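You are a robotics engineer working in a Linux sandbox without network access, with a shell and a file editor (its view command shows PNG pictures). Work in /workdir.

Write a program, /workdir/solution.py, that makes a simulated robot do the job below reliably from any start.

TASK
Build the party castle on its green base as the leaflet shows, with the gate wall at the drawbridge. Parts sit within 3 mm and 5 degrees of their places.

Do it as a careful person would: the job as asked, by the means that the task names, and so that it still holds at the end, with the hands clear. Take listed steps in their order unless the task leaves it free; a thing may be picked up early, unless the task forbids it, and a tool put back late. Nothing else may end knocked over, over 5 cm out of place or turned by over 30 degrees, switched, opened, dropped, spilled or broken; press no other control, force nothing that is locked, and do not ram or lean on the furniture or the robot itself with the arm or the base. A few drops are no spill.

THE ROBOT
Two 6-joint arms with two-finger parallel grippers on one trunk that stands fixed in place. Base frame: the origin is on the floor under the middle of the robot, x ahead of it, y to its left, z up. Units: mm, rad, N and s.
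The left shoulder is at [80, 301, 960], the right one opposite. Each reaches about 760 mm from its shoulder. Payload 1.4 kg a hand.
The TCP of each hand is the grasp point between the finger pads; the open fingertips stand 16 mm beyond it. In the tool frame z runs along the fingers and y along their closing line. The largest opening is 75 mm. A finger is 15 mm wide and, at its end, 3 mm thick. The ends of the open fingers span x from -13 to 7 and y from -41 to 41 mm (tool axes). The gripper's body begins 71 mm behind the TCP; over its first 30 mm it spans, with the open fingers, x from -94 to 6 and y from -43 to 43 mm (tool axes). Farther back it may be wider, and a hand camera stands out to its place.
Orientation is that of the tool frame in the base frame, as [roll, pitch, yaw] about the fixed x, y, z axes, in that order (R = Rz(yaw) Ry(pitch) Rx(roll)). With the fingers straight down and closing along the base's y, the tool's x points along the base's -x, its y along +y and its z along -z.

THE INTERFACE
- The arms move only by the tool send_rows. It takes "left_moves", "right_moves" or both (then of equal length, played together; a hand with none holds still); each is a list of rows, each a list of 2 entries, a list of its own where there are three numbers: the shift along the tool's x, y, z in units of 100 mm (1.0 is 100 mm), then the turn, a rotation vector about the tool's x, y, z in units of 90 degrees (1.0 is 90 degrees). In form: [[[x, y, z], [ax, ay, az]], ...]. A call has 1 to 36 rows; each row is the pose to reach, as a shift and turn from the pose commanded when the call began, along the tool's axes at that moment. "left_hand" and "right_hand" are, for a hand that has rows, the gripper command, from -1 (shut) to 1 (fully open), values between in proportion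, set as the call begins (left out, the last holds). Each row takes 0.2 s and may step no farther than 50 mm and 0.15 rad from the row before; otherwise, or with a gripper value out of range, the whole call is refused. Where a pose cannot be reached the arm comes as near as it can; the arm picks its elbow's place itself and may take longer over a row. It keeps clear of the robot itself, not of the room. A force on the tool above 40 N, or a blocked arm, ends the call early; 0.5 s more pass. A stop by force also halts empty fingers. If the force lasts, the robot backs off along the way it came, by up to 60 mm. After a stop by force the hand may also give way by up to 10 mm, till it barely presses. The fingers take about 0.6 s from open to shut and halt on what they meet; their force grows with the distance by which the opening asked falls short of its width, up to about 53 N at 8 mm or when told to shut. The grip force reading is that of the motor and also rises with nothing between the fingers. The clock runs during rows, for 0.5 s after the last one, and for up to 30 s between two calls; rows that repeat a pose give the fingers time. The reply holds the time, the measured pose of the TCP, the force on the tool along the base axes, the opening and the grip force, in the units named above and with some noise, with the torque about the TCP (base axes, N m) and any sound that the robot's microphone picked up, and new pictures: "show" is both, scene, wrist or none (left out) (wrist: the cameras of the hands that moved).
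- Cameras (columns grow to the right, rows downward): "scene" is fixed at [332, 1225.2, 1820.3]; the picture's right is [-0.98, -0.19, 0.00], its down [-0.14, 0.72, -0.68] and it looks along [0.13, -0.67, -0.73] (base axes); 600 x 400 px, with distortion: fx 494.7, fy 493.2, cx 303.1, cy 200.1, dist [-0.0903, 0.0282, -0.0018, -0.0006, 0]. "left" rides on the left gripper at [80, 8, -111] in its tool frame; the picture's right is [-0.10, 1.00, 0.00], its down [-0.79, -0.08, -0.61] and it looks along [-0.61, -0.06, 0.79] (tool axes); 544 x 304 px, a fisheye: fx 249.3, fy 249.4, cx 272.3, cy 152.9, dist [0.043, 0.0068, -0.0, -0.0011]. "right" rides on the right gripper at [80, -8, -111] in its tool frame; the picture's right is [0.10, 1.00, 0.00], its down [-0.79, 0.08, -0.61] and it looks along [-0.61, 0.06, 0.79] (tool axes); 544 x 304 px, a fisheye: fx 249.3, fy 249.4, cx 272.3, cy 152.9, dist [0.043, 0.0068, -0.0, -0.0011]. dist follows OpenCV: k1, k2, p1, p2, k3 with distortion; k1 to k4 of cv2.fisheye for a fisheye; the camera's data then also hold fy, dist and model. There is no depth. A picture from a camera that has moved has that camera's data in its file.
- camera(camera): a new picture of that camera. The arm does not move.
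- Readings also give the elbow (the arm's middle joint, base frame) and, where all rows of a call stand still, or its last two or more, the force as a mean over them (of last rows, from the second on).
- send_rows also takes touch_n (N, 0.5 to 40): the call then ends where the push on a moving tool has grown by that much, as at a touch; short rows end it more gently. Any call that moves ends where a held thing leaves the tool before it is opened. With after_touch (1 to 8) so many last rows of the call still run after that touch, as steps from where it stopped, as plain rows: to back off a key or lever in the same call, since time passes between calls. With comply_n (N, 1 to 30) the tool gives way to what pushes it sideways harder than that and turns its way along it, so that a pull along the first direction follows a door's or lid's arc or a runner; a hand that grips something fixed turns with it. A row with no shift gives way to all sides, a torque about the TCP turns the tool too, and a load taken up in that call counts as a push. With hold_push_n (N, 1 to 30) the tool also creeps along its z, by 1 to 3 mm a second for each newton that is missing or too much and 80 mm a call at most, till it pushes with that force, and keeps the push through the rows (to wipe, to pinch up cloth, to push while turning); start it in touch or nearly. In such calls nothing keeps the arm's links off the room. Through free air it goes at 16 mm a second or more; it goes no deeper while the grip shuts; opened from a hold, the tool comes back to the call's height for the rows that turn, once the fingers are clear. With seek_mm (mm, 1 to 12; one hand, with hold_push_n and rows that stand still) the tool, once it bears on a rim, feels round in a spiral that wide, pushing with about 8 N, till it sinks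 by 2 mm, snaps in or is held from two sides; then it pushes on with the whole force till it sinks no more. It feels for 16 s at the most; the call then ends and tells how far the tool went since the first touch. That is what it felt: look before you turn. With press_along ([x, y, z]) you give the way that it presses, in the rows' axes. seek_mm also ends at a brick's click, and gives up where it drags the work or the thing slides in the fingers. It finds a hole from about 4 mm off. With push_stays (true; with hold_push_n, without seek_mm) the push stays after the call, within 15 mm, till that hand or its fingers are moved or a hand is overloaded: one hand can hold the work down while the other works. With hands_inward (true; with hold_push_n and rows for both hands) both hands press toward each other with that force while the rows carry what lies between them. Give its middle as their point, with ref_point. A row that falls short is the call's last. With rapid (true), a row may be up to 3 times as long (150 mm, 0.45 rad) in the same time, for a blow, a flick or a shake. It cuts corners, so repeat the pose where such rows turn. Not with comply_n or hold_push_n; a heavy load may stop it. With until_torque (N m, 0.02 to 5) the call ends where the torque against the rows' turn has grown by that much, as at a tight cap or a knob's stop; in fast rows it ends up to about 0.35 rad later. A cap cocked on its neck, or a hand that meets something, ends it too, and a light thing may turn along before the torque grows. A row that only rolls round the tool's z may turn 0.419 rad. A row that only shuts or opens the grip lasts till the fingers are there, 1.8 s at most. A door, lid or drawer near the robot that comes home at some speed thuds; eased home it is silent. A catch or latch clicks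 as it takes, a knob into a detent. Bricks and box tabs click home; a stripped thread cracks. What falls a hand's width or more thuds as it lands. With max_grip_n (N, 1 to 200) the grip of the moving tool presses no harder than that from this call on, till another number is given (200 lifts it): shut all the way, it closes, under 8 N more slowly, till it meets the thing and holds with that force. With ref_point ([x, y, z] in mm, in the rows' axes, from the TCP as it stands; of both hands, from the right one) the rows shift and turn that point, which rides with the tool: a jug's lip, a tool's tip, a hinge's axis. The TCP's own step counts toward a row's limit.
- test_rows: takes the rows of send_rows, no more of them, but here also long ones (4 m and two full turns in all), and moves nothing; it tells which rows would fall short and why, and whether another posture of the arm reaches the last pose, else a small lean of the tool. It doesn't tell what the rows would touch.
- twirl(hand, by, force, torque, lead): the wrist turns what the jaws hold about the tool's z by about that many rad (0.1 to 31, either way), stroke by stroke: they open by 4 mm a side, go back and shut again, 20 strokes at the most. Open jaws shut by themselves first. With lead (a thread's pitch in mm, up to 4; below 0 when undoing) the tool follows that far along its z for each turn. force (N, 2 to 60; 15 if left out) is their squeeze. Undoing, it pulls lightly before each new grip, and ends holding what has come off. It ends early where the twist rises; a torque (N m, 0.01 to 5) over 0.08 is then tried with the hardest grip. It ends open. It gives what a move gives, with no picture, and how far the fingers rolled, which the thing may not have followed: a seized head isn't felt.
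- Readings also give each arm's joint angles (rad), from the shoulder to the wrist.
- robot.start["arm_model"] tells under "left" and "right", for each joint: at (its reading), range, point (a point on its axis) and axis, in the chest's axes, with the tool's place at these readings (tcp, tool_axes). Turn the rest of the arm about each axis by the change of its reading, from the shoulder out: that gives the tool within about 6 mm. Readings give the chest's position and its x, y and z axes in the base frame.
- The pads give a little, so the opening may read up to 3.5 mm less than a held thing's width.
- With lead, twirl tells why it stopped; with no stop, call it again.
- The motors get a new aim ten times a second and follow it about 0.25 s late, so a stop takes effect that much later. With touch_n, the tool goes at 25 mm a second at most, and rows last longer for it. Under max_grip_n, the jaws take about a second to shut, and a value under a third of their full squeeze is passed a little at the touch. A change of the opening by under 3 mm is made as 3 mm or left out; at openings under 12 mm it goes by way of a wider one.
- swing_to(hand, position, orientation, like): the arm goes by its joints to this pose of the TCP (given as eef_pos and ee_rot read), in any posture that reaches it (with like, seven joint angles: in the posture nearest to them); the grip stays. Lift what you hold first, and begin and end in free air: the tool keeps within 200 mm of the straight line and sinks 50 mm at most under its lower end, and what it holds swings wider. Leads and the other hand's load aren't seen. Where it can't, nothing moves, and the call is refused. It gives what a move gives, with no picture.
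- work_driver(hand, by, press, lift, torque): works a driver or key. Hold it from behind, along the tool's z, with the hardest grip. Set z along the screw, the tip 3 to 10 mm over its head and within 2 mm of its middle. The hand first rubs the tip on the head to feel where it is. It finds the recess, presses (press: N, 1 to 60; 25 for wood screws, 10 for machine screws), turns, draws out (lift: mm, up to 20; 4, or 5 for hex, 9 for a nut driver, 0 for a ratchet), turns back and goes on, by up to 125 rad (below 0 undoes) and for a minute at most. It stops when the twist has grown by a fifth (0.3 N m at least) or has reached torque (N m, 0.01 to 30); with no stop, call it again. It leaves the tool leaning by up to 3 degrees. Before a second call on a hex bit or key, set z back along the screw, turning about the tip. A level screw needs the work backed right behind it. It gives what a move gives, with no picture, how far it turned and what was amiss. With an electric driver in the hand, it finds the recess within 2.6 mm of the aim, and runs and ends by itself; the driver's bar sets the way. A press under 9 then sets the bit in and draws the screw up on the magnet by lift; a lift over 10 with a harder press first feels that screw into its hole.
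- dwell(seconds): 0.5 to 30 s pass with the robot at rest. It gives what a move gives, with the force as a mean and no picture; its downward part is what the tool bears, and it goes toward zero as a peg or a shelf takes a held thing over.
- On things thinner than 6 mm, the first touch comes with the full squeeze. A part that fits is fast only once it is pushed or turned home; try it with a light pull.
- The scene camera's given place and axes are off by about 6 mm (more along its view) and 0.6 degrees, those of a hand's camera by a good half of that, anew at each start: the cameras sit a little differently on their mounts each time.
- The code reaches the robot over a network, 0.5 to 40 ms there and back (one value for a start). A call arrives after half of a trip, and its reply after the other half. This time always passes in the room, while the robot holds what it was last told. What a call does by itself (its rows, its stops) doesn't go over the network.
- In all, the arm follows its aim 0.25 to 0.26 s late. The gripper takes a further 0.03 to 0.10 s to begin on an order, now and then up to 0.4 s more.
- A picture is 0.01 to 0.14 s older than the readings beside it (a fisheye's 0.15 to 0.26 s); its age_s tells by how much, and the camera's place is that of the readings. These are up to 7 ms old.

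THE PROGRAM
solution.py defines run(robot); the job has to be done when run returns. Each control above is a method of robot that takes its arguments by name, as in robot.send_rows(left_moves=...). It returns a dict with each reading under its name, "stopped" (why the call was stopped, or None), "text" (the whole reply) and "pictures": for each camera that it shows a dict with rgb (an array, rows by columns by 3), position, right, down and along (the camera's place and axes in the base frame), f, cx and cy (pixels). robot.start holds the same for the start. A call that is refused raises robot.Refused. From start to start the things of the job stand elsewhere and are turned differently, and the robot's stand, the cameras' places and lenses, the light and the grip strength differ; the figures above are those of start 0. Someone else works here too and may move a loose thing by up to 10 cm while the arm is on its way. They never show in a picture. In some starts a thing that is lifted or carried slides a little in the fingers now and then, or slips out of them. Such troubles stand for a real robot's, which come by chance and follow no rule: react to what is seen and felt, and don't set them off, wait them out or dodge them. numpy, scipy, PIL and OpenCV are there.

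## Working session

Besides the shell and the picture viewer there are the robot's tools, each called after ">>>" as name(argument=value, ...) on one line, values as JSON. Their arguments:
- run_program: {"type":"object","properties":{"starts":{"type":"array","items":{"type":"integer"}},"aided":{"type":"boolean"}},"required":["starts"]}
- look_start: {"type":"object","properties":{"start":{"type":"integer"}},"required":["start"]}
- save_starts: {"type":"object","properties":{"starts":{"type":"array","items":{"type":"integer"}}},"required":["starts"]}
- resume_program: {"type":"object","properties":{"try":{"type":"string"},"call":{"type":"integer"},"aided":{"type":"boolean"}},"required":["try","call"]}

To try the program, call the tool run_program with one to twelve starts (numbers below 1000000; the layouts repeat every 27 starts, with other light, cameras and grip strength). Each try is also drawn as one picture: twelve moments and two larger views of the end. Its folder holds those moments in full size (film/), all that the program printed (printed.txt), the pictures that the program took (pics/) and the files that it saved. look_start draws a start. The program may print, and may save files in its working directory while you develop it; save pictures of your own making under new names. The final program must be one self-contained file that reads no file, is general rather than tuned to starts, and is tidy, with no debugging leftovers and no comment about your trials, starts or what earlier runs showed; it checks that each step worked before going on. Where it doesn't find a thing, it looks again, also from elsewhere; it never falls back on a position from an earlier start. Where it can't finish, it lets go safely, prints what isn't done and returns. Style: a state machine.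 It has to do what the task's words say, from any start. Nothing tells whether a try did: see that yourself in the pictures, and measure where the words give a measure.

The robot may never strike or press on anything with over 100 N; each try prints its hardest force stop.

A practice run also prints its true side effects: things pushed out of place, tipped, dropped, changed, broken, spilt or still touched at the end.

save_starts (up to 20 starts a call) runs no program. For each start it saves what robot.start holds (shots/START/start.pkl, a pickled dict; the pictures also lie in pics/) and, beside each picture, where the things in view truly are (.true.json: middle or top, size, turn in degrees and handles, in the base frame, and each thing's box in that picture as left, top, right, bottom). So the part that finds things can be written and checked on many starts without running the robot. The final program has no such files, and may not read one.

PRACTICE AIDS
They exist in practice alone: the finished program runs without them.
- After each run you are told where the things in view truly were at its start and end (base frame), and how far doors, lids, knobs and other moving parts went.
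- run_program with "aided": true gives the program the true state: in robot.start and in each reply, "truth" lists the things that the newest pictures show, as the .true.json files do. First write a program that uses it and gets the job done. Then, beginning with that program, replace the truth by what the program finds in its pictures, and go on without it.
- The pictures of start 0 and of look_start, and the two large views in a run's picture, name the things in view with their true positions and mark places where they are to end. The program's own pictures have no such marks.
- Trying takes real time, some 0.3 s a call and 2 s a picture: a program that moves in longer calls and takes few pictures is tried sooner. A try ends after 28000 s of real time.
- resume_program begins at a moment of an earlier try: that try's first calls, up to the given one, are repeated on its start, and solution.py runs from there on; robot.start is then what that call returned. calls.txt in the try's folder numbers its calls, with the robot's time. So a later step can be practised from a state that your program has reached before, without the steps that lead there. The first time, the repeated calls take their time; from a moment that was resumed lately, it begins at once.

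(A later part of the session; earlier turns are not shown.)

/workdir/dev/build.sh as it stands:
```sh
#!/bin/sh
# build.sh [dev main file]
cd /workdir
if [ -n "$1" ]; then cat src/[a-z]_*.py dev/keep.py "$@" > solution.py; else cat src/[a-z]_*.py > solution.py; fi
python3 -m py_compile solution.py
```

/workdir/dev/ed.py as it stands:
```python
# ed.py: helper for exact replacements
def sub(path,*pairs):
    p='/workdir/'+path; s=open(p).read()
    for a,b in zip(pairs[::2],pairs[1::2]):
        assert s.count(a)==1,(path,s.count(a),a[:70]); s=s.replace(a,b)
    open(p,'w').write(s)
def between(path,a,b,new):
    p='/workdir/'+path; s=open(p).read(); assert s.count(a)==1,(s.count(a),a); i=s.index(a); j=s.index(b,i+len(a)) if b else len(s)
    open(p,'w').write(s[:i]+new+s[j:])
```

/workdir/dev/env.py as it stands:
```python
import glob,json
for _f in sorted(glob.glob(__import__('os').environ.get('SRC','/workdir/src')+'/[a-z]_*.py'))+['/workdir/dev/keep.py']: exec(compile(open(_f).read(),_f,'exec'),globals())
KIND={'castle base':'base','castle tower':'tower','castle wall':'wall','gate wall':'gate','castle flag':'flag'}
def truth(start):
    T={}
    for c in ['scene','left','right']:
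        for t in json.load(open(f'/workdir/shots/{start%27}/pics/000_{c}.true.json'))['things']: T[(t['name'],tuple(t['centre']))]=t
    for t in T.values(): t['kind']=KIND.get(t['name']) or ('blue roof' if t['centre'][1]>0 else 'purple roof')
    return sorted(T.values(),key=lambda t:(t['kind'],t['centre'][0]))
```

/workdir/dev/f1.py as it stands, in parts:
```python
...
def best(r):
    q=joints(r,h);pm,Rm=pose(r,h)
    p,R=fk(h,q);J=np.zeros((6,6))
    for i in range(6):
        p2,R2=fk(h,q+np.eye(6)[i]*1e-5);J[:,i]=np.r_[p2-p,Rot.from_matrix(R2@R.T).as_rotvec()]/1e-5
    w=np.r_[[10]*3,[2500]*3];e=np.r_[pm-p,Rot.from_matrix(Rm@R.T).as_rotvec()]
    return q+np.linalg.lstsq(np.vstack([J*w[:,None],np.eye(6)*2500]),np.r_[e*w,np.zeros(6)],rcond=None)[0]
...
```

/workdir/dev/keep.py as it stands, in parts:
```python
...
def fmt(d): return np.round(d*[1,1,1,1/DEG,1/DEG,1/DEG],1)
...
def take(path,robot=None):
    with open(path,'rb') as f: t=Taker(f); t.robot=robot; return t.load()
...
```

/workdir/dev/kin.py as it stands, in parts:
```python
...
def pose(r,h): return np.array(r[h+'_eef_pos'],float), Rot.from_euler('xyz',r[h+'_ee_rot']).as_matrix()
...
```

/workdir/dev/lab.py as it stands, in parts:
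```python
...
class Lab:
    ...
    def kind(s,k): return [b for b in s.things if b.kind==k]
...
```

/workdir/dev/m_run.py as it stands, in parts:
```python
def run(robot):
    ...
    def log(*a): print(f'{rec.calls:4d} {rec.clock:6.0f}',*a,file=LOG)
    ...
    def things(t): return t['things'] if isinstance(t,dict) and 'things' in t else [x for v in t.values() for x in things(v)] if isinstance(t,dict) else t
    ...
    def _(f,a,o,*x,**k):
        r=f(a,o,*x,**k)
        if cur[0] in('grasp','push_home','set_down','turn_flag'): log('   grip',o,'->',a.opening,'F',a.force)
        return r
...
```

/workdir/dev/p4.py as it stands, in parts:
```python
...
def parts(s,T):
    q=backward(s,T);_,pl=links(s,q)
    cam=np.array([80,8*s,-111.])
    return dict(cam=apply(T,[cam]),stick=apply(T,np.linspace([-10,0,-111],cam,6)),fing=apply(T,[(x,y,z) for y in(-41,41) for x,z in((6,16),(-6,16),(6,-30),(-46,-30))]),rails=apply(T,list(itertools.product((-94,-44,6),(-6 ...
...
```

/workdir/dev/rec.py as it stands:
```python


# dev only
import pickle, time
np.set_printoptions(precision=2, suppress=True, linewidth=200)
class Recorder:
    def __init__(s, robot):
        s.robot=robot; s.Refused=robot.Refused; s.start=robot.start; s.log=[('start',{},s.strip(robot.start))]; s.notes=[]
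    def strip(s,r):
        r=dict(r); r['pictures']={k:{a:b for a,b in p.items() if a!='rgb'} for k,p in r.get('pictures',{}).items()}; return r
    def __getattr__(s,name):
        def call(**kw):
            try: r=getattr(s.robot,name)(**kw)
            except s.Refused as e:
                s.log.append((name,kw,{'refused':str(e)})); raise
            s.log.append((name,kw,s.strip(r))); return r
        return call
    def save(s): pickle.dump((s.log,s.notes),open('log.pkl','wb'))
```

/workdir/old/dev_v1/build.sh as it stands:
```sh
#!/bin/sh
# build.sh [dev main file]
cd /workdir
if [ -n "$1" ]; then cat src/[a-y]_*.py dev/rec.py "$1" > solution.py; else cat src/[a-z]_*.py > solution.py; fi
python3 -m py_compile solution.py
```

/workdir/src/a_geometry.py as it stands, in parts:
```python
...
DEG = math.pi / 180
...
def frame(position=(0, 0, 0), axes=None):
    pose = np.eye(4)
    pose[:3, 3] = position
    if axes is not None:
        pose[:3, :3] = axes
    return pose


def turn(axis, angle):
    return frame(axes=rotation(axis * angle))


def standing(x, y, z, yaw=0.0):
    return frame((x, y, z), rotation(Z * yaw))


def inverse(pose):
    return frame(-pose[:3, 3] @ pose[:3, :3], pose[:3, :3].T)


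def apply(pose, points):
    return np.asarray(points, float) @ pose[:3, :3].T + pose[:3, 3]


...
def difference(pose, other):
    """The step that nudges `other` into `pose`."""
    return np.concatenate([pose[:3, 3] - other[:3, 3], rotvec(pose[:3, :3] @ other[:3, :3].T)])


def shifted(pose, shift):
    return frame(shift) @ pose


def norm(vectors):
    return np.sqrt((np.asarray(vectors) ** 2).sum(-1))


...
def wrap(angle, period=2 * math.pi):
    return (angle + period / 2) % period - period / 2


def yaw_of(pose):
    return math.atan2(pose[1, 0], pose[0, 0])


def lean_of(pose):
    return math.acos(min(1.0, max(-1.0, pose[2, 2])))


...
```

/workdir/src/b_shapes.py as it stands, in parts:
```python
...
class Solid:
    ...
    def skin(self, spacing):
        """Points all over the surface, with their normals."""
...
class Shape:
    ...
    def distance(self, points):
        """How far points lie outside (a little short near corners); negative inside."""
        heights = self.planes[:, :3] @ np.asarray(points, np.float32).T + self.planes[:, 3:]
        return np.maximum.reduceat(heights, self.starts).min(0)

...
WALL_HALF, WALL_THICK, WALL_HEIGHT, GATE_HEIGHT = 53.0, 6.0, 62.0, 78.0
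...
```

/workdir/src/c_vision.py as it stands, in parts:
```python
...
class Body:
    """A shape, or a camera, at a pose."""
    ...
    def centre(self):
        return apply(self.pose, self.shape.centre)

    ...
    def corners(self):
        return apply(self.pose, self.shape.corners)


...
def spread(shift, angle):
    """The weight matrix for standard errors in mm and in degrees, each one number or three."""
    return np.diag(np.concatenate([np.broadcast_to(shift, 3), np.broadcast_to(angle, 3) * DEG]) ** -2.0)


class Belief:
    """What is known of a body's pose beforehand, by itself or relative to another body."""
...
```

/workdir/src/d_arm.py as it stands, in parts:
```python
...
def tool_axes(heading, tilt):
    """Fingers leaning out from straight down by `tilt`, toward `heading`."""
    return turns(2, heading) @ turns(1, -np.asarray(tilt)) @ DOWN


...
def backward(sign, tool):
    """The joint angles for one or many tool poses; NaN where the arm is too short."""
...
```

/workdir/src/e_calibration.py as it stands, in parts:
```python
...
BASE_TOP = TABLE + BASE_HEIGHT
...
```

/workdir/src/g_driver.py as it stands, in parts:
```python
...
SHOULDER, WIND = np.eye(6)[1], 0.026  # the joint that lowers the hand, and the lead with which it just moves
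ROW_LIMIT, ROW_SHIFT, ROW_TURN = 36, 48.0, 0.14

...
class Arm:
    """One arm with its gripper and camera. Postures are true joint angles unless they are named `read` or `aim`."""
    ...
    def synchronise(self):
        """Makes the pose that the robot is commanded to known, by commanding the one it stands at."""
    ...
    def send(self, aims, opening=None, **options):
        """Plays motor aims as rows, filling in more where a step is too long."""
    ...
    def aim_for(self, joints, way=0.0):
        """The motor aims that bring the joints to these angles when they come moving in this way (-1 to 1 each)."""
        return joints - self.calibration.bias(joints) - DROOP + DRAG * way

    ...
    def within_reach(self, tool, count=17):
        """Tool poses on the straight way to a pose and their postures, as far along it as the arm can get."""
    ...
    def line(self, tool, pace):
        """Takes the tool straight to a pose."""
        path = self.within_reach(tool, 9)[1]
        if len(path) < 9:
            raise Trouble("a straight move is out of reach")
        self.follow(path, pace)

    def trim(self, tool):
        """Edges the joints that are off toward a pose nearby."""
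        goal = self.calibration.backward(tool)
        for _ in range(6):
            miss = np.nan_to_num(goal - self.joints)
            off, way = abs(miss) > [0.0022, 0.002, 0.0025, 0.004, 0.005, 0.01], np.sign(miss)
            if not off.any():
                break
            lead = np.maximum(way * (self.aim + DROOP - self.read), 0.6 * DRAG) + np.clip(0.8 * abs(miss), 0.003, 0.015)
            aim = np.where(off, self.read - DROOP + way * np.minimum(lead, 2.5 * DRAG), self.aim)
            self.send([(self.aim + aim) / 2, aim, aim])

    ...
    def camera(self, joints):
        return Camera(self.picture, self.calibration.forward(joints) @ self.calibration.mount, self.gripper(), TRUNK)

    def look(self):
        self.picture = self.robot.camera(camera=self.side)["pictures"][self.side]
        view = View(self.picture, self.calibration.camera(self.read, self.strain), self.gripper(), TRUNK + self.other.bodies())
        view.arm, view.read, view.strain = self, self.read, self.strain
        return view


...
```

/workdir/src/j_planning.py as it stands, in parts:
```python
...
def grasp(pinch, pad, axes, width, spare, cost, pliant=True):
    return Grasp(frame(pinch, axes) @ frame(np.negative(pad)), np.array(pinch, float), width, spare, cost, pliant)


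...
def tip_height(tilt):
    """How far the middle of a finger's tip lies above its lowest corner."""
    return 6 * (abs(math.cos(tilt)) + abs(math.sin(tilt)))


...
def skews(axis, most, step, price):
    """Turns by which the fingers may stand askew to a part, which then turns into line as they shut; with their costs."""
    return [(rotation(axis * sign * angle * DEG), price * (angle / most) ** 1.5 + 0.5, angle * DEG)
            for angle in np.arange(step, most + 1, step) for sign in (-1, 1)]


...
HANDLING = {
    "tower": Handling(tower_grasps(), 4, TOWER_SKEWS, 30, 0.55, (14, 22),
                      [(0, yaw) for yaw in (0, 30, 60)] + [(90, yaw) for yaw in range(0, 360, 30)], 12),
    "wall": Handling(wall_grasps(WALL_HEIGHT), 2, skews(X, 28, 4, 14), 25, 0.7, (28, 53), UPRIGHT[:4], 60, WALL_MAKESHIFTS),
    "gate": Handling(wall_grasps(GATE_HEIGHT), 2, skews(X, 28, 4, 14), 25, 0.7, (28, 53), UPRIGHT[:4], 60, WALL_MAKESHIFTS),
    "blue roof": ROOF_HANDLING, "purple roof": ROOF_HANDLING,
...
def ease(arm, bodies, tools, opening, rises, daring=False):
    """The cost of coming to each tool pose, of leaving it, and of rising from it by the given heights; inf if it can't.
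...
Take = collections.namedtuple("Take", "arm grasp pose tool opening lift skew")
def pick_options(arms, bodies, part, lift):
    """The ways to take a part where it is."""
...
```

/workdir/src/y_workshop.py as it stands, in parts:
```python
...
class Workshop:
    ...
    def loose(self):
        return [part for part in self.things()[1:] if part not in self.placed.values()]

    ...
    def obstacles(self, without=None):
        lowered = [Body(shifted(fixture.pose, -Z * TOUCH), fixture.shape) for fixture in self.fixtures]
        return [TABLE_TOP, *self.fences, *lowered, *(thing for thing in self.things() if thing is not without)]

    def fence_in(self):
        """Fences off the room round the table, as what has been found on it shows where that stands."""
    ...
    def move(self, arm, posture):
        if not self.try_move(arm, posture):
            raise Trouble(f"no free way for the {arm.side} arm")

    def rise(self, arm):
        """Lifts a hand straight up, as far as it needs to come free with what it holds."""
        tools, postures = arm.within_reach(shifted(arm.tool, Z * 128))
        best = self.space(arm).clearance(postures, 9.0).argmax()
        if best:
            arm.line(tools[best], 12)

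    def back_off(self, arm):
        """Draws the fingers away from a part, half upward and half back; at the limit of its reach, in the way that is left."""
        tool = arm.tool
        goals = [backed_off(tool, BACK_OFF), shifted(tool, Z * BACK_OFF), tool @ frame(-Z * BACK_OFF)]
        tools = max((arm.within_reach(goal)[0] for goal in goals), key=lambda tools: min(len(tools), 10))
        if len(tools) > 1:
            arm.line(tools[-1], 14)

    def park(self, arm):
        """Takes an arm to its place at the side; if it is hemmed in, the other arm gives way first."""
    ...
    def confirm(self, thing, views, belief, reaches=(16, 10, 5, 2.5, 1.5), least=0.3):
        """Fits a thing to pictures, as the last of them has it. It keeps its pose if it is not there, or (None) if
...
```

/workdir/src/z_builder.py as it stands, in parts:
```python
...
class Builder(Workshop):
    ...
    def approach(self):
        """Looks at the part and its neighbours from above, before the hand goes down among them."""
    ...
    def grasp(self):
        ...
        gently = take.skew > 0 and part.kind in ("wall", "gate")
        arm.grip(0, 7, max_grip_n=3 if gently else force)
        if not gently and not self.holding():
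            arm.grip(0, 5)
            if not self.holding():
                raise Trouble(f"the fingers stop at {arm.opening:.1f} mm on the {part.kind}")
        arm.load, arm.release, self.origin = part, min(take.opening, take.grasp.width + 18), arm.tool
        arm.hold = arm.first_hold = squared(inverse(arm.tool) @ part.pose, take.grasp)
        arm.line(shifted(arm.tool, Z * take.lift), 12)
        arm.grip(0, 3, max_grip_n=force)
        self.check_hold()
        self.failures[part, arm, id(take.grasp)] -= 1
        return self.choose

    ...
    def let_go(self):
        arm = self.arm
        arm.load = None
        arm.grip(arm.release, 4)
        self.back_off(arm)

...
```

```bash
cd /workdir && cat > dev/x_nip.py <<'EOF'

def experiment(b):
    trials=eval(open('/workdir/dev/trials.txt').read())
    rack=[f for f in b.fixtures if f.kind=='rack'][0]
    F=[3]; old=Arm.grip; rec=b.arms[0].robot
    def tr(part):
        r=rec.camera(camera='scene'); T=r['truth']; T=T['things'] if isinstance(T,dict) and 'things' in T else [x for v in T.values() for x in (v['things'] if isinstance(v,dict) else v)] if isinstance(T,dict) else T
        T=[t for t in T if 'wall' in t['name']]; t=min(T,key=lambda t:norm(t['centre']-part.centre)); return np.int32(np.round(t['centre']-part.centre)),t['tilt'],t['yaw']
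    def grip(a,o,rows=4,**k):
        if k.get('max_grip_n')==25 and a.load: log('  X lifted',a.opening,tr(a.load))
        if k.get('max_grip_n')==3: k['max_grip_n']=F[0]; log('  X before',tr(b.part),'miss',fmt(difference(a.tool,b.part.pose@b.take.tool)))
        old(a,o,rows,**k)
        if 'max_grip_n' in k and o==0 and rows>1: log('  X shut',k['max_grip_n'],a.opening,tr(b.part))
    Arm.grip=grip
    walls=sorted([p for p in b.loose() if p.kind in('wall','gate')],key=lambda p:-p.centre[0])
    for part,(skew,nip,force) in zip(walls,trials):
        F[0]=force; best=(np.inf,)
        H=WALL_HEIGHT if part.kind=='wall' else GATE_HEIGHT
        for arm,sym,tilt,sg in itertools.product(b.arms,HANDLING['wall'].symmetries,np.arange(-45,46,7.5)*DEG,(-1,1)):
            g=grasp((0,0,H-nip+tip_height(tilt)),(0,0,10),tool_axes(0.0,tilt),WALL_THICK,20,0)
            tool=frame(g.pinch)@turn(X,sg*skew*DEG)@frame(-g.pinch)@g.tool
            c=ease(arm,b.obstacles(),(part.pose@sym@tool)[None],44,[34])[0]+abs(abs(tilt)-0.5)
            if c<best[0]: best=(c,Take(arm,g,part.pose@sym,tool,44,34,skew*DEG))
        log('  X TRIAL',part.kind,np.int32(part.centre),skew,nip,force,'cost',best[0])
        if best[0]==np.inf: continue
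        b.part,b.take,b.rest=part,best[1],None; arm=b.arm
        try: b.approach(); b.grasp()
        except Trouble as e:
            log('  X trouble',e); arm.load=None; arm.grip(40,4); arm.synchronise(); b.back_off(arm); log('  X after',tr(part))
        p=rack.pose; v=arm.look(); r=b.confirm(rack,[v],Belief(rack,spread(10,5))); log('  X rack',r,fmt(difference(rack.pose,p)))
        if arm.load:
            arm.line(shifted(arm.tool,Z*30),12)
            b.move(arm,arm.calibration.backward(frame((300,520*arm.sign,900),tool_axes(0.5*arm.sign,0.1)))); arm.load=None; arm.grip(40,4); b.parts.remove(part)
        b.park(arm)
EOF
echo "[(20,9,6),(20,9,10),(20,6,10),(20,6,25)]" > dev/trials.txt; echo "parts=99 troubles=3 resume=/workdir/runs/039_start152/ck_341.pkl" > dev/options.txt && dev/build.sh dev/m_run.py dev/x_nip.py; cat dev/keep.py | head -60
```

```text
# dev only
import pickle, time, os, glob, io, sys, traceback
np.set_printoptions(precision=2, suppress=True, linewidth=220)
G_=globals()
def fmt(d): return np.round(d*[1,1,1,1/DEG,1/DEG,1/DEG],1)
class Recorder:
    def __init__(s, robot, first=0):
        s.robot=robot; s.Refused=robot.Refused; s.start=robot.start; s.calls=first; s.pics={'left':0,'right':0}; s.clock=0; s.log=[]
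    truth=scene=None; watch=staticmethod(lambda t:0)
    def __getattr__(s,name):
        def call(**kw):
            s.calls+=1
            if s.scene and name=='send_rows': kw['show']='scene'
            r=getattr(s.robot,name)(**kw)
            if s.scene and name=='send_rows': s.scene(r,kw); r['pictures']={}
            s.clock=r.get('clock',s.clock); s.last=r
            if r.get('truth') is not None and name=='camera': s.truth=r['truth']; s.watch(r['truth'])
            for h,p in r.get('pictures',{}).items(): s.pics[h]+=1; p['number']=s.calls
            return r
        return call
class Keeper(pickle.Pickler):
    def persistent_id(s,o):
        if isinstance(o,type) and G_.get(o.__name__) is o and o.__module__==Recorder.__module__: return ('class',o.__name__)
        if isinstance(o,Recorder): return ('robot',)
        if isinstance(o,Slot): return ('slot',o.name)
        if o is s.refused: return ('refused',)
        if isinstance(o,Shape):
            for k,v in SHAPES.items():
                if v is o: return ('shape',k)
            if hasattr(o,'made'): return ('made',)+o.made
        if isinstance(o,np.ndarray) and o.shape==(304,544,3):
            return ('image',str(o.dtype),cv2.imencode('.jpg',np.clip(o,0,255).astype(np.uint8),[1,97,cv2.IMWRITE_JPEG_SAMPLING_FACTOR,cv2.IMWRITE_JPEG_SAMPLING_FACTOR_444])[1].tobytes())
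class Taker(pickle.Unpickler):
    robot=None
    def persistent_load(s,p):
        if p[0]=='class': return G_[p[1]]
        if p[0]=='robot': return s.robot
        if p[0]=='slot': return [x for st in STEPS for x in st if x.name==p[1]][0]
        if p[0]=='refused': return getattr(s.robot,'Refused',KeyError)
        if p[0]=='shape': return SHAPES[p[1]]
        if p[0]=='made': return G_[p[1]](*p[2])
        if p[0]=='image': return cv2.imdecode(np.frombuffer(p[2],np.uint8),1).astype(p[1])
def _mark(name):
    f=G_[name]
    def g(*a): o=f(*a); o.made=(name,a); return o
    G_[name]=g
for _n in('hand_shape','wrist_shape','limb_shape'): _mark(_n)
def keep(o,path):
    with open(path,'wb') as f: k=Keeper(f); k.refused=getattr(o,'refused',k); k.dump(o)
def take(path,robot=None):
    with open(path,'rb') as f: t=Taker(f); t.robot=robot; return t.load()
def overlay(v,sightings=(),sc=2,lim=1.0,box=None):
    im=cv2.resize(np.clip(v.image,0,255).astype(np.uint8),None,fx=sc,fy=sc,interpolation=cv2.INTER_CUBIC); P=[]
    for s in sightings:
        if s.view is not v or not len(s.points): continue
        uv=(v.project(apply(s.body.pose,s.points))+.5)*sc-.5; m=np.full(len(uv),np.nan); m[s.found]=s.misses()[0]; P.append(uv)
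        for u,e in zip(uv,m):
            c=(255,0,0) if np.isnan(e) else (255,255,0) if abs(e)>lim else (0,255,255)
```

>>> resume_program(try="039_start152", call=341, aided=true)

```text
start 152: the program ran to its end; ended at 563 s after 18 calls; force stops 0; side effects: none; picture: runs/045_start152/film.png
truly, at the start (base frame, mm): castle base middle [502.0, 129.0, 739.0], turned -92.0 degrees; castle tower middle [585.0, 666.0, 752.0], turned -9.0 degrees; castle wall middle [558.0, -118.0, 770.0], turned -73.0 degrees; tower roof middle [421.0, 568.0, 766.0], turned 63.0 degrees; castle flag middle [432.0, 346.0, 769.0], turned -91.0 degrees; castle tower middle [600.0, 454.0, 794.0], turned -50.0 degrees; castle wall middle [439.0, -153.0, 770.0], turned -73.0 degrees; tower roof middle [416.0, -238.0, 766.0], turned -165.0 degrees; castle flag middle [494.0, 345.0, 769.0], turned -91.0 degrees; castle tower middle [726.0, 571.0, 785.0], turned -1.0 degrees; castle wall middle [617.0, -100.0, 770.0], turned -73.0 degrees; tower roof middle [607.0, -283.0, 766.0], turned 8.0 degrees; castle flag middle [556.0, 344.0, 769.0], turned -91.0 degrees; castle tower middle [658.0, 631.0, 785.0], turned 75.0 degrees; gate wall middle [498.0, -135.0, 778.0], turned -73.0 degrees; tower roof middle [389.0, 452.0, 766.0], turned 94.0 degrees
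truly, at the end (base frame, mm): castle base middle [502.0, 129.0, 739.0], turned -92.0 degrees; castle tower middle [579.0, 196.0, 795.0], turned -92.0 degrees; castle wall middle [558.0, -118.0, 770.0], turned -73.0 degrees; tower roof middle [421.0, 568.0, 766.0], turned 63.0 degrees; castle flag middle [432.0, 346.0, 769.0], turned -91.0 degrees; castle tower middle [574.0, 55.0, 795.0], turned -93.0 degrees; castle wall middle [439.0, -153.0, 770.0], turned -73.0 degrees; tower roof middle [416.0, -238.0, 766.0], turned -165.0 degrees; castle flag middle [494.0, 345.0, 769.0], turned -91.0 degrees; castle tower middle [434.0, 61.0, 795.0], turned -2.0 degrees; castle wall middle [617.0, -100.0, 770.0], turned -73.0 degrees; tower roof middle [607.0, -283.0, 766.0], turned 8.0 degrees; castle flag middle [556.0, 344.0, 769.0], turned -91.0 degrees; castle tower middle [439.0, 201.0, 795.0], turned 88.0 degrees; gate wall middle [498.0, -135.0, 778.0], turned -73.0 degrees; tower roof middle [389.0, 452.0, 766.0], turned 94.0 degrees
4 placed
```

```bash
cd /workdir && grep -E " X |Error|Trace" runs/045_start152/log.txt | sed 's/array//g; s/dtype=int32//; s/  */ /g' | cut -c1-150
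```

```text
 341 0 X TRIAL wall [621 -91 770] 20 9 6 cost 1.023230359679438
 359 563 Traceback (most recent call last):
 if k.get('max_grip_n')==3: k['max_grip_n']=F[0]; log(' X before',tr(b.part),'miss',fmt(difference(a.tool,b.part.pose@b.take.tool)))
KeyError: 'scene'
```

```bash
cd /workdir && sed -i "s/s.pics={'left':0,'right':0}/s.pics=collections.Counter()/" dev/keep.py && dev/build.sh dev/m_run.py dev/x_nip.py; cat > dev/xl.sh <<'EOF'
#!/bin/sh
grep -E " X |Error|Trace" /workdir/runs/$1*/log.txt | sed 's/array//g; s/dtype=int32//; s/  */ /g; s/[(),]//g; s/\[ /[/g' | cut -d' ' -f5- | tr '\n' '|' | sed 's/|TRIAL/\nTRIAL/g'; echo
EOF
chmod +x dev/xl.sh
```

```text
(no output)
```

>>> resume_program(try="039_start152", call=341, aided=true)

```text
start 152: the program ran to its end; ended at 570 s after 25 calls; force stops 0; side effects: castle wall2 is still touched; picture: runs/046_start152/film.png
truly, at the start (base frame, mm): castle base middle [502.0, 129.0, 739.0], turned -92.0 degrees; castle tower middle [585.0, 666.0, 752.0], turned -9.0 degrees; castle wall middle [558.0, -118.0, 770.0], turned -73.0 degrees; tower roof middle [421.0, 568.0, 766.0], turned 63.0 degrees; castle flag middle [432.0, 346.0, 769.0], turned -91.0 degrees; castle tower middle [600.0, 454.0, 794.0], turned -50.0 degrees; castle wall middle [439.0, -153.0, 770.0], turned -73.0 degrees; tower roof middle [416.0, -238.0, 766.0], turned -165.0 degrees; castle flag middle [494.0, 345.0, 769.0], turned -91.0 degrees; castle tower middle [726.0, 571.0, 785.0], turned -1.0 degrees; castle wall middle [617.0, -100.0, 770.0], turned -73.0 degrees; tower roof middle [607.0, -283.0, 766.0], turned 8.0 degrees; castle flag middle [556.0, 344.0, 769.0], turned -91.0 degrees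; castle tower middle [658.0, 631.0, 785.0], turned 75.0 degrees; gate wall middle [498.0, -135.0, 778.0], turned -73.0 degrees; tower roof middle [389.0, 452.0, 766.0], turned 94.0 degrees
truly, at the end (base frame, mm): castle base middle [502.0, 129.0, 739.0], turned -92.0 degrees; castle tower middle [579.0, 196.0, 795.0], turned -92.0 degrees; castle wall middle [554.0, -119.0, 780.0], turned -73.0 degrees; tower roof middle [421.0, 568.0, 766.0], turned 63.0 degrees; castle flag middle [432.0, 346.0, 769.0], turned -91.0 degrees; castle tower middle [574.0, 55.0, 795.0], turned -93.0 degrees; castle wall middle [435.0, -154.0, 773.0], turned -73.0 degrees; tower roof middle [405.0, -242.0, 764.0], turned -164.0 degrees; castle flag middle [494.0, 345.0, 769.0], turned -91.0 degrees; castle tower middle [434.0, 61.0, 795.0], turned -2.0 degrees; castle wall middle [611.0, -102.0, 784.0], turned -73.0 degrees; tower roof middle [605.0, -284.0, 776.0], turned 8.0 degrees; castle flag middle [556.0, 344.0, 769.0], turned -91.0 degrees; castle tower middle [439.0, 201.0, 795.0], turned 88.0 degrees; gate wall middle [494.0, -137.0, 784.0], turned -73.0 degrees; tower roof middle [389.0, 452.0, 766.0], turned 94.0 degrees
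4 placed
```

```bash
cd /workdir && dev/xl.sh 046
```

```text
TRIAL wall [621 -91 770] 20 9 6 cost 1.023230359679438|before [-4 -8 0]  0 -73.0 miss [0.1 0. 2.2 0.2 0.1 -0.4]|shut 6 6.7 [-5 -8 0]  3 -73.0|lifted 5.8 [-8 -8 0]  9 -73.0|shut 25 5.5 [-8 -9 0]  10 -73.0|rack True [1.7 1.9 4. 2.3 -1.8 0.8]|most recent call last:|
```

```bash
cd /workdir && tail -8 runs/046_start152/log.txt | cut -c1-160; cat > /tmp/e1.py <<'EOF'
exec(open('dev/ed.py').read())
sub('src/g_driver.py',
'''    def trim(self, tool):''','''    def wiggle(self, tool):
        """Edges the tool to a pose nearby with the wrist nodding, to work a part loose."""
        path = self.within_reach(tool, 9)[1]
        path = np.linspace(path[0], path[-1], 24)
        self.send(list(self.aim_for(path, np.sign(path[-1] - path[0])) + NOD * np.tile([0.7, 1, 0.7, -0.7, -1, -0.7], 4)[:, None]))

    def trim(self, tool):''',
'''ROW_LIMIT,''','''NOD = np.eye(6)[3] * -0.04  # the wrist's swing that works a part loose
ROW_LIMIT,''') if 0 else None
s=open('src/g_driver.py').read()
s=s.replace('''    def trim(self, tool):''','''    def wiggle(self, tool):
        """Edges the tool to a pose nearby with the wrist nodding, to work a part loose."""
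        path = self.within_reach(tool, 9)[1]
        path = np.linspace(path[0], path[-1], 24)
        self.send(list(self.aim_for(path, np.sign(path[-1] - path[0])) + NOD * np.tile([0.7, 1, 0.7, -0.7, -1, -0.7], 4)[:, None]))

    def trim(self, tool):''').replace('''ROW_LIMIT, ROW_SHIFT, ROW_TURN =''','''NOD = np.eye(6)[3] * -0.04  # the wrist's swing that works a part loose
ROW_LIMIT, ROW_SHIFT, ROW_TURN =''')
open('src/g_driver.py','w').write(s)
sub('src/z_builder.py','''        arm.line(shifted(arm.tool, Z * take.lift), 12)
''','''        if gently:
            arm.wiggle(shifted(self.origin, Z * 20))
        arm.line(shifted(self.origin, Z * take.lift), 12)
''')
sub('dev/x_nip.py',"            arm.line(shifted(arm.tool,Z*30),12)\n","            b.rise(arm)\n")
EOF
python3 /tmp/e1.py; echo "[(20,9,4),(20,9,6),(20,7,3),(20,9,10)]" > dev/trials.txt; dev/build.sh dev/m_run.py dev/x_nip.py
```

```text
  File "solution.py", line 2803, in experiment
    arm.line(shifted(arm.tool,Z*30),12)
    ~~~~~~~~^^^^^^^^^^^^^^^^^^^^^^^^^^^
  File "solution.py", line 1075, in line
    raise Trouble("a straight move is out of reach")
<run_path>.Trouble: a straight move is out of reach

 366    570 END placed 4 troubles 0 cpu 1
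```

>>> resume_program(try="039_start152", call=341, aided=true)

```text
start 152: the program ran to its end; ended at 677 s after 90 calls; force stops 0; side effects: castle wall0 on the floor; castle roof1 on the floor; castle wall2 on the floor; picture: runs/047_start152/film.png
truly, at the start (base frame, mm): castle base middle [502.0, 129.0, 739.0], turned -92.0 degrees; castle tower middle [585.0, 666.0, 752.0], turned -9.0 degrees; castle wall middle [558.0, -118.0, 770.0], turned -73.0 degrees; tower roof middle [421.0, 568.0, 766.0], turned 63.0 degrees; castle flag middle [432.0, 346.0, 769.0], turned -91.0 degrees; castle tower middle [600.0, 454.0, 794.0], turned -50.0 degrees; castle wall middle [439.0, -153.0, 770.0], turned -73.0 degrees; tower roof middle [416.0, -238.0, 766.0], turned -165.0 degrees; castle flag middle [494.0, 345.0, 769.0], turned -91.0 degrees; castle tower middle [726.0, 571.0, 785.0], turned -1.0 degrees; castle wall middle [617.0, -100.0, 770.0], turned -73.0 degrees; tower roof middle [607.0, -283.0, 766.0], turned 8.0 degrees; castle flag middle [556.0, 344.0, 769.0], turned -91.0 degrees; castle tower middle [658.0, 631.0, 785.0], turned 75.0 degrees; gate wall middle [498.0, -135.0, 778.0], turned -73.0 degrees; tower roof middle [389.0, 452.0, 766.0], turned 94.0 degrees
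truly, at the end (base frame, mm): castle base middle [502.0, 129.0, 739.0], turned -92.0 degrees; castle tower middle [579.0, 196.0, 795.0], turned -92.0 degrees; castle wall middle [-318.0, -179.0, 31.0], turned 150.0 degrees; tower roof middle [421.0, 568.0, 766.0], turned 63.0 degrees; castle flag middle [432.0, 346.0, 769.0], turned -91.0 degrees; castle tower middle [574.0, 56.0, 795.0], turned -92.0 degrees; castle wall middle [387.0, -103.0, 778.0], turned -71.0 degrees; tower roof middle [548.0, -289.0, 18.0], turned 105.0 degrees; castle flag middle [494.0, 345.0, 769.0], turned -91.0 degrees; castle tower middle [437.0, 124.0, 770.0], turned -4.0 degrees; castle wall middle [38.0, -323.0, 3.0], turned 106.0 degrees; tower roof middle [552.0, -313.0, 748.0], turned 25.0 degrees; castle flag middle [556.0, 344.0, 769.0], turned -91.0 degrees; castle tower middle [439.0, 202.0, 795.0], turned 88.0 degrees; gate wall middle [397.0, -73.0, 790.0], turned -71.0 degrees; tower roof middle [389.0, 452.0, 766.0], turned 94.0 degrees
4 placed
```

```bash
cd /workdir && dev/xl.sh 047
```

```text
TRIAL wall [621 -91 770] 20 9 4 cost 1.023230359679438|before [-3 -9 1]  0 -73.0 miss [-0.1 -0.1 -1.2 0.1 0.1 -0.1]|shut 4 7.0 [-5 -10 1]  6 -73.0|lifted 5.5 [-3 -9 -7]  15 -75.0|shut 25 4.8 [-3 -9 -7]  14 -75.0|rack True [-2.9 -0.4 0.4 0.2 0.6 1.1]
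TRIAL wall [561 -109 770] 20 9 6 cost 1.8119227067244665|before [-3 -9 1]  0 -73.0 miss [-1.4 -1.2 -2.1 0. 0.8 -0.3]|shut 6 7.4 [-6 -10 1]  6 -73.0|lifted 5.3 [-1 -8 -5]  17 -73.0|shut 25 5.0 [-2 -7 -5]  17 -73.0|rack True [-7.6 -1.5 -3.4 0.7 0.8 2.5]
TRIAL gate [502 -128 778] 20 7 3 cost 0.023598775598298816|rack True [-5.1 3.2 2. -0.5 -1. -1.2]
TRIAL wall [442 -146 770] 20 9 10 cost 0.023598775598298816|before [-3 -7 1]  0 -71.0 miss [-0.8 3.8 -5.1 0.8 0.5 0.3]|shut 10 6.2 [-7 -8 1]  9 -71.0|lifted 6.5 [-7 -11 3]  7 -72.0|shut 25 6.0 [-6 -11 3]  9 -72.0|rack True [-6.7 7.4 -0.5 0.4 -0.1 -1.1]|most recent call last:|
```

```bash
cd /workdir && cat > dev/t81.py <<'EOF'
exec(open('/workdir/dev/env.py').read())
for s in eval(sys.argv[1]):
    if not os.path.exists(f'cks4/{s}.pkl'): continue
    b=take(f'cks4/{s}.pkl')
    for a in b.arms: a.read=a.aim=a.parked.copy()
    b.fence_in()
    walls=sorted([p for p in b.loose() if p.kind in('wall','gate')],key=lambda p:-p.centre[0])
    p=walls[0]; H=WALL_HEIGHT if p.kind=='wall' else GATE_HEIGHT; out=[]
    obst=[o for o in b.obstacles() if not any(o is w for w in walls)]
    G=[grasp((x,0,H-d),(-3,0,7),tool_axes(0.0,t*DEG),6,26,0) for d in(6,13,26) for x in range(-42,43,14) for t in np.arange(-90,91,7.5)]
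    T=np.array([g.tool for g in G])
    for lean in (0,4,7,10,13,16,20):
        best=(np.inf,)
        for a,sym,sg in itertools.product(b.arms,HANDLING['wall'].symmetries,(-1,1)):
            P=p.pose@sym@frame(Z*6)@turn(X,sg*lean*DEG)@frame(-Z*6)
            c=ease(a,obst+[Body(P,p.shape)],P@T,32,[16],daring=True)
            if c.min()<best[0]: g=G[c.argmin()]; best=(c.min(),a.side[0],int(g.pinch[0]),int(g.pinch[2]),round(math.acos(-g.tool[2,2])/DEG))
        out.append(f'{lean}:'+('-' if best[0]==np.inf else '%.0f%s,%d,%d,t%d'%best))
        if best[0]<4: break
    print(s,p.kind,np.int32(p.centre[:2]),round(yaw_of(p.pose)/DEG),*out,flush=True)
EOF
python3 dev/t81.py "range(27)"
```

```text
0 wall [ 562 -154] -90 0:0r,-14,56,t23
1 wall [ 624 -148] -89 0:- 4:- 7:- 10:- 13:0r,42,56,t52
3 wall [ 517 -178] 87 0:0r,-42,56,t8
4 wall [ 562 -211] 87 0:0r,-14,56,t30
5 wall [ 564 -176] -78 0:1r,-42,36,t8
6 wall [ 586 -199] -89 0:2r,42,36,t45
7 wall [ 584 -223] -95 0:0r,42,49,t52
8 wall [ 461 -243] -95 0:0r,-28,56,t15
9 wall [ 550 -198] 90 0:0r,-28,56,t23
10 wall [ 564 -210] 90 0:0r,42,36,t38
11 wall [ 570 -175] 95 0:5r,-42,36,t30 4:0r,42,36,t30
12 wall [ 448 -246] 89 0:0l,-28,56,t52
13 wall [ 481 -248] -88 0:0r,-42,56,t15
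14 wall [ 571 -202] 90 0:0r,42,49,t45
15 wall [ 477 -248] 87 0:0r,-42,56,t15
16 wall [ 477 -267] 88 0:0l,-42,56,t68
17 wall [621 -91] -73 0:- 4:- 7:- 10:- 13:- 16:1r,42,56,t23
18 wall [ 633 -184] -88 0:- 4:- 7:- 10:- 13:0r,42,56,t38
19 wall [ 570 -208] -87 0:0r,-42,36,t23
20 wall [ 481 -204] -90 0:0r,-42,56,t15
21 wall [ 528 -156] 90 0:0r,-28,56,t30
22 wall [ 574 -132] -87 0:0r,42,56,t60
23 wall [ 524 -198] 91 0:0r,-28,56,t23
24 wall [ 521 -162] 89 0:0r,-42,56,t0
25 wall [ 613 -188] -91 0:- 4:2r,42,49,t52
26 wall [ 479 -159] 90 0:0r,-42,56,t8
```

```bash
cd /workdir && tail -3 runs/046_start152/calls.txt | cut -c1-300; cat > /tmp/e1.py <<'EOF'
exec(open('dev/ed.py').read())
sub('dev/x_nip.py',"log('  X lifted',a.opening,tr(a.load))","log('  X lifted',a.opening,'rose %.0f'%(a.tool[2,3]-b.origin[2,3]),tr(a.load))",
"        if arm.load:\n","        if arm.load and arm.tool[2,3]-b.origin[2,3]<24: log('  X caught'); arm.line(b.origin,12); b.let_go()\n        if arm.load:\n",
"        try: b.approach(); b.grasp()\n","""        b.gone=lambda v:[b.confirm(q,[v],Belief(q,spread(8,4))) for q in b.loose() if q.kind in('wall','gate') and q is not part][:0]
        try: b.approach(); b.grasp()
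""")
sub('dev/m_run.py',"        if cur[0] in('grasp','push_home','set_down','turn_flag'): log('   grip',o,'->',a.opening,'F',a.force)","        if cur[0] in('grasp','push_home','set_down','turn_flag'): log('   grip',o,'->',a.opening,'F',a.force,*(['sag %.1f'%(b.origin[2,3]+b.take.lift-a.tool[2,3])] if a.load and cur[0]=='grasp' else []))")
EOF
python3 /tmp/e1.py; echo "[(20,14,3),(16,14,3),(20,14,4),(16,20,3)]" > dev/trials.txt; dev/build.sh dev/m_run.py dev/x_nip.py
```

```text
364 570.0 s send_rows
365 570.0 s camera
366 570.1 s camera
```

>>> resume_program(try="039_start152", call=341, aided=true)

```text
start 152: the program crashed; ended at 572 s after 22 calls; force stops 0; side effects: castle wall2 is still touched; picture: runs/048_start152/film.png
truly, at the start (base frame, mm): castle base middle [502.0, 129.0, 739.0], turned -92.0 degrees; castle tower middle [585.0, 666.0, 752.0], turned -9.0 degrees; castle wall middle [558.0, -118.0, 770.0], turned -73.0 degrees; tower roof middle [421.0, 568.0, 766.0], turned 63.0 degrees; castle flag middle [432.0, 346.0, 769.0], turned -91.0 degrees; castle tower middle [600.0, 454.0, 794.0], turned -50.0 degrees; castle wall middle [439.0, -153.0, 770.0], turned -73.0 degrees; tower roof middle [416.0, -238.0, 766.0], turned -165.0 degrees; castle flag middle [494.0, 345.0, 769.0], turned -91.0 degrees; castle tower middle [726.0, 571.0, 785.0], turned -1.0 degrees; castle wall middle [617.0, -100.0, 770.0], turned -73.0 degrees; tower roof middle [607.0, -283.0, 766.0], turned 8.0 degrees; castle flag middle [556.0, 344.0, 769.0], turned -91.0 degrees; castle tower middle [658.0, 631.0, 785.0], turned 75.0 degrees; gate wall middle [498.0, -135.0, 778.0], turned -73.0 degrees; tower roof middle [389.0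, 452.0, 766.0], turned 94.0 degrees
truly, at the end (base frame, mm): castle base middle [502.0, 129.0, 739.0], turned -92.0 degrees; castle tower middle [579.0, 196.0, 795.0], turned -92.0 degrees; castle wall middle [556.0, -117.0, 770.0], turned -73.0 degrees; tower roof middle [421.0, 568.0, 766.0], turned 63.0 degrees; castle flag middle [432.0, 346.0, 769.0], turned -91.0 degrees; castle tower middle [574.0, 55.0, 795.0], turned -93.0 degrees; castle wall middle [437.0, -153.0, 770.0], turned -73.0 degrees; tower roof middle [405.0, -242.0, 764.0], turned -165.0 degrees; castle flag middle [494.0, 345.0, 769.0], turned -91.0 degrees; castle tower middle [434.0, 61.0, 795.0], turned -2.0 degrees; castle wall middle [615.0, -99.0, 770.0], turned -73.0 degrees; tower roof middle [606.0, -282.0, 766.0], turned 8.0 degrees; castle flag middle [556.0, 344.0, 769.0], turned -91.0 degrees; castle tower middle [439.0, 201.0, 795.0], turned 88.0 degrees; gate wall middle [496.0, -135.0, 778.0], turned -73.0 degrees; tower roof middle [389.0, 452.0, 766.0], turned 94.0 degrees
Traceback (most recent call last):
  File "solution.py", line 2778, in run
    b.views=[]; b.sightings=None; keep(b,'end.pkl')
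                                  ~~~~^^^^^^^^^^^^^
  File "solution.py", line 2618, in keep
    with open(path,'wb') as f: k=Keeper(f); k.refused=getattr(o,'refused',k); k.dump(o)
                                                                              ~~~~~~^^^
AttributeError: Can't get local object 'experiment.<locals>.<lambda>'
```

```bash
cd /workdir && dev/xl.sh 048
```

```text
TRIAL wall [621 -91 770] 20 14 3 cost 0.8531976544551141|before [-3 -9 1]  0 -73.0 miss [0.3 -0.2 0.7 0. -0.1 -0.1]|shut 3 10.6 [-3 -9 1]  1 -73.0|lifted 6.7 rose 17 [-6 -9 1]  11 -73.0|shut 25 5.8 [-5 -8 1]  13 -73.0|rack True [0.3 2.1 4. 2.5 -1.9 1.4]|caught|most recent call last:|arm.tool[23]-b.origin[23]<24: log' X caught'; arm.lineb.origin12; b.let_go|
```

```bash
cd /workdir && cp old/src_039/*.py src/ && cat > dev/t82.py <<'EOF'
exec(open('/workdir/dev/env.py').read())
for k in('wall','gate'): HANDLING[k].skews=HANDLING[k].skews[:1]
for s in eval(sys.argv[1]):
    b=take(f'cks4/{s}.pkl')
    for a in b.arms: a.read=a.aim=a.parked.copy()
    b.fence_in()
    rack=[f for f in b.fixtures if f.kind=='rack'][0]
    on=[p for p in b.loose() if (abs(apply(inverse(rack.pose),p.centre)[:2])<[139,134]).all()]
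    walls=sorted([p for p in b.loose() if p.kind in('wall','gate')],key=lambda p:-p.centre[0])
    n=rack.pose[:3,0]*np.sign(rack.pose[0,0]); out=[]
    for d in range(0,91,15):
        gap=min(o.distance(apply(rack.pose,rack.shape.solids[0].skin(8)[0])).min() for o in b.things()+b.fixtures if o is not rack and o not in on)
        c=pick_options(b.arms,b.obstacles(walls[0]),walls[0],34).costs+HANDLING['wall'].costs
        out.append(f'{d}: l{c[0].min():.0f} r{c[1].min():.0f} gap{gap:.0f}')
        for p in on+[rack]: p.pose=shifted(p.pose,-15*n)
    print(s,''.join(w.kind[0] for w in walls),len(on),np.int32(rack.pose[:2,3]),' | '.join(out),flush=True)
EOF
python3 dev/t82.py "[1,17,18,25,11,6,5,22,4]"
```

```text
1 wwgw 5 [ 428 -211] 0: linf rinf gap2 | 15: linf rinf gap-5 | 30: linf rinf gap-10 | 45: linf rinf gap-10 | 60: linf r2 gap-10 | 75: linf r0 gap-10 | 90: linf r0 gap-10
17 wwgw 5 [ 448 -204] 0: linf rinf gap0 | 15: linf rinf gap0 | 30: linf rinf gap0 | 45: linf rinf gap0 | 60: l2 rinf gap0 | 75: l1 rinf gap0 | 90: l1 r1 gap0
18 wwgw 4 [ 436 -246] 0: linf rinf gap3 | 15: linf rinf gap-1 | 30: linf rinf gap-4 | 45: linf rinf gap-4 | 60: linf r1 gap-6 | 75: linf r0 gap-5 | 90: linf r0 gap-5
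25 wwgw 5 [ 414 -242] 0: linf rinf gap3 | 15: linf r16 gap3 | 30: linf r0 gap3 | 45: linf r0 gap3 | 60: linf r0 gap4 | 75: linf r0 gap10 | 90: linf r0 gap20
11 wwgw 4 [ 377 -249] 0: linf r9 gap-1 | 15: linf r1 gap-1 | 30: linf r0 gap-1 | 45: linf r0 gap-1 | 60: linf r0 gap-1 | 75: linf r0 gap-1 | 90: linf r0 gap-1
6 wwgw 5 [ 389 -257] 0: linf r4 gap17 | 15: linf r0 gap17 | 30: linf r0 gap17 | 45: linf r0 gap17 | 60: linf r0 gap17 | 75: l5 r0 gap17 | 90: l3 r0 gap17
5 wwgw 5 [ 382 -272] 0: linf r2 gap2 | 15: l4 r0 gap-2 | 30: l2 r0 gap-5 | 45: l2 r0 gap-8 | 60: l8 r0 gap-7 | 75: linf r0 gap-7 | 90: linf r0 gap-7
22 wwgw 5 [ 379 -199] 0: linf r1 gap23 | 15: linf r0 gap23 | 30: linf r0 gap26 | 45: l1 r0 gap33 | 60: l1 r0 gap42 | 75: l1 r0 gap53 | 90: l5 r0 gap57
4 wwgw 5 [ 362 -256] 0: linf r0 gap42 | 15: linf r0 gap57 | 30: linf r0 gap70 | 45: linf r0 gap70 | 60: l6 r0 gap70 | 75: l3 r0 gap70 | 90: l2 r0 gap70
```

```bash
cd /workdir && cat > dev/t83.py <<'EOF'
exec(open('/workdir/dev/env.py').read())
for s in eval(sys.argv[1]):
    b=take(f'cks4/{s}.pkl')
    rack=[f for f in b.fixtures if f.kind=='rack'][0]
    R=standing(*rack.pose[:3,3],wrap(yaw_of(rack.pose),math.pi))
    print(s,np.int32(R[:2,3]),round(yaw_of(R)/DEG),*[f"{o.kind[:4]}{np.int32(apply(inverse(R),o.centre))}L{lean_of(o.pose)/DEG:.0f}" for o in b.things()+b.fixtures if norm(o.centre-rack.centre)<300 and o.kind not in('wall','gate','rack','tower')], 'base corners',np.int32(sorted(apply(inverse(R),b.base.corners[b.base.corners[:,2]>BASE_TOP-1])[:,:2].tolist(),key=lambda p:p[1])[0]))
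EOF
python3 dev/t83.py "[1,17,18,25,11,6,5]"
```

```text
1 [ 533 -209] 2 purp[-138  -75   35]L0 purp[-168   38   26]L0 base corners [ 47 161]
17 [ 548 -173] 17 purp[  32 -117   35]L0 purp[-139  -18   35]L0 base corners [116 174]
18 [ 541 -243] 2 purp[ -27 -191   25]L0 purp[-161  144   31]L13 base corners [ 45 215]
25 [ 519 -243] 0 purp[  81 -164   25]L0 purp[-82 -75  36]L0 base corners [ 69 172]
11 [ 481 -239] 5 base[  0 291   8]L0 purp[-139  -46   35]L0 purp[-145 -160   30]L12 base corners [ 73 158]
6 [ 494 -255] 1 base[-10 286   8]L0 purp[217 -82  26]L0 purp[ 40 -82  37]L0 base corners [-86 154]
5 [ 484 -250] 12 base[ 81 287   8]L0 purp[-162  -53   31]L12 purp[ -21 -116   35]L0 base corners [165 160]
```

>>> look_start(start=1)

```text
clock: 0.0
left_eef_pos: [162.1, 535.6, 1003.6]
left_ee_rot: [3.127, 0.0, -3.129]
left_contact_force: [-0.3, 0.2, 0.4]
left_torque: [0.0, -0.03, 0.02]
left_grip_width: 75.0
left_finger_force: 0.0
left_joint angles: [-1.012, 0.012, 0.0, 1.719, 1.398, 1.58, -1.0]
left_elbow: [71.9, 319.6, 1223.9]
right_eef_pos: [314.7, -352.0, 946.1]
right_ee_rot: [-3.135, -0.017, 3.129]
right_contact_force: [1.2, 0.0, -0.1]
right_torque: [-0.02, 0.04, 0.0]
right_grip_width: 75.0
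right_finger_force: 0.1
right_joint angles: [-0.169, 0.143, 0.0, 1.81, 1.204, 1.581, -0.157]
right_elbow: [116.8, -309.9, 1220.8]
chest position: [-0.1, -0.0, 960.2]
chest axes: [[1.0, 0.0, 0.0], [0.0, 1.0, 0.0], [0.0, 0.0, 1.0]]
pictures: runs/049_start1/pics/000_scene.png, runs/049_start1/pics/000_right.png, runs/049_start1/pics/000_left.png
```

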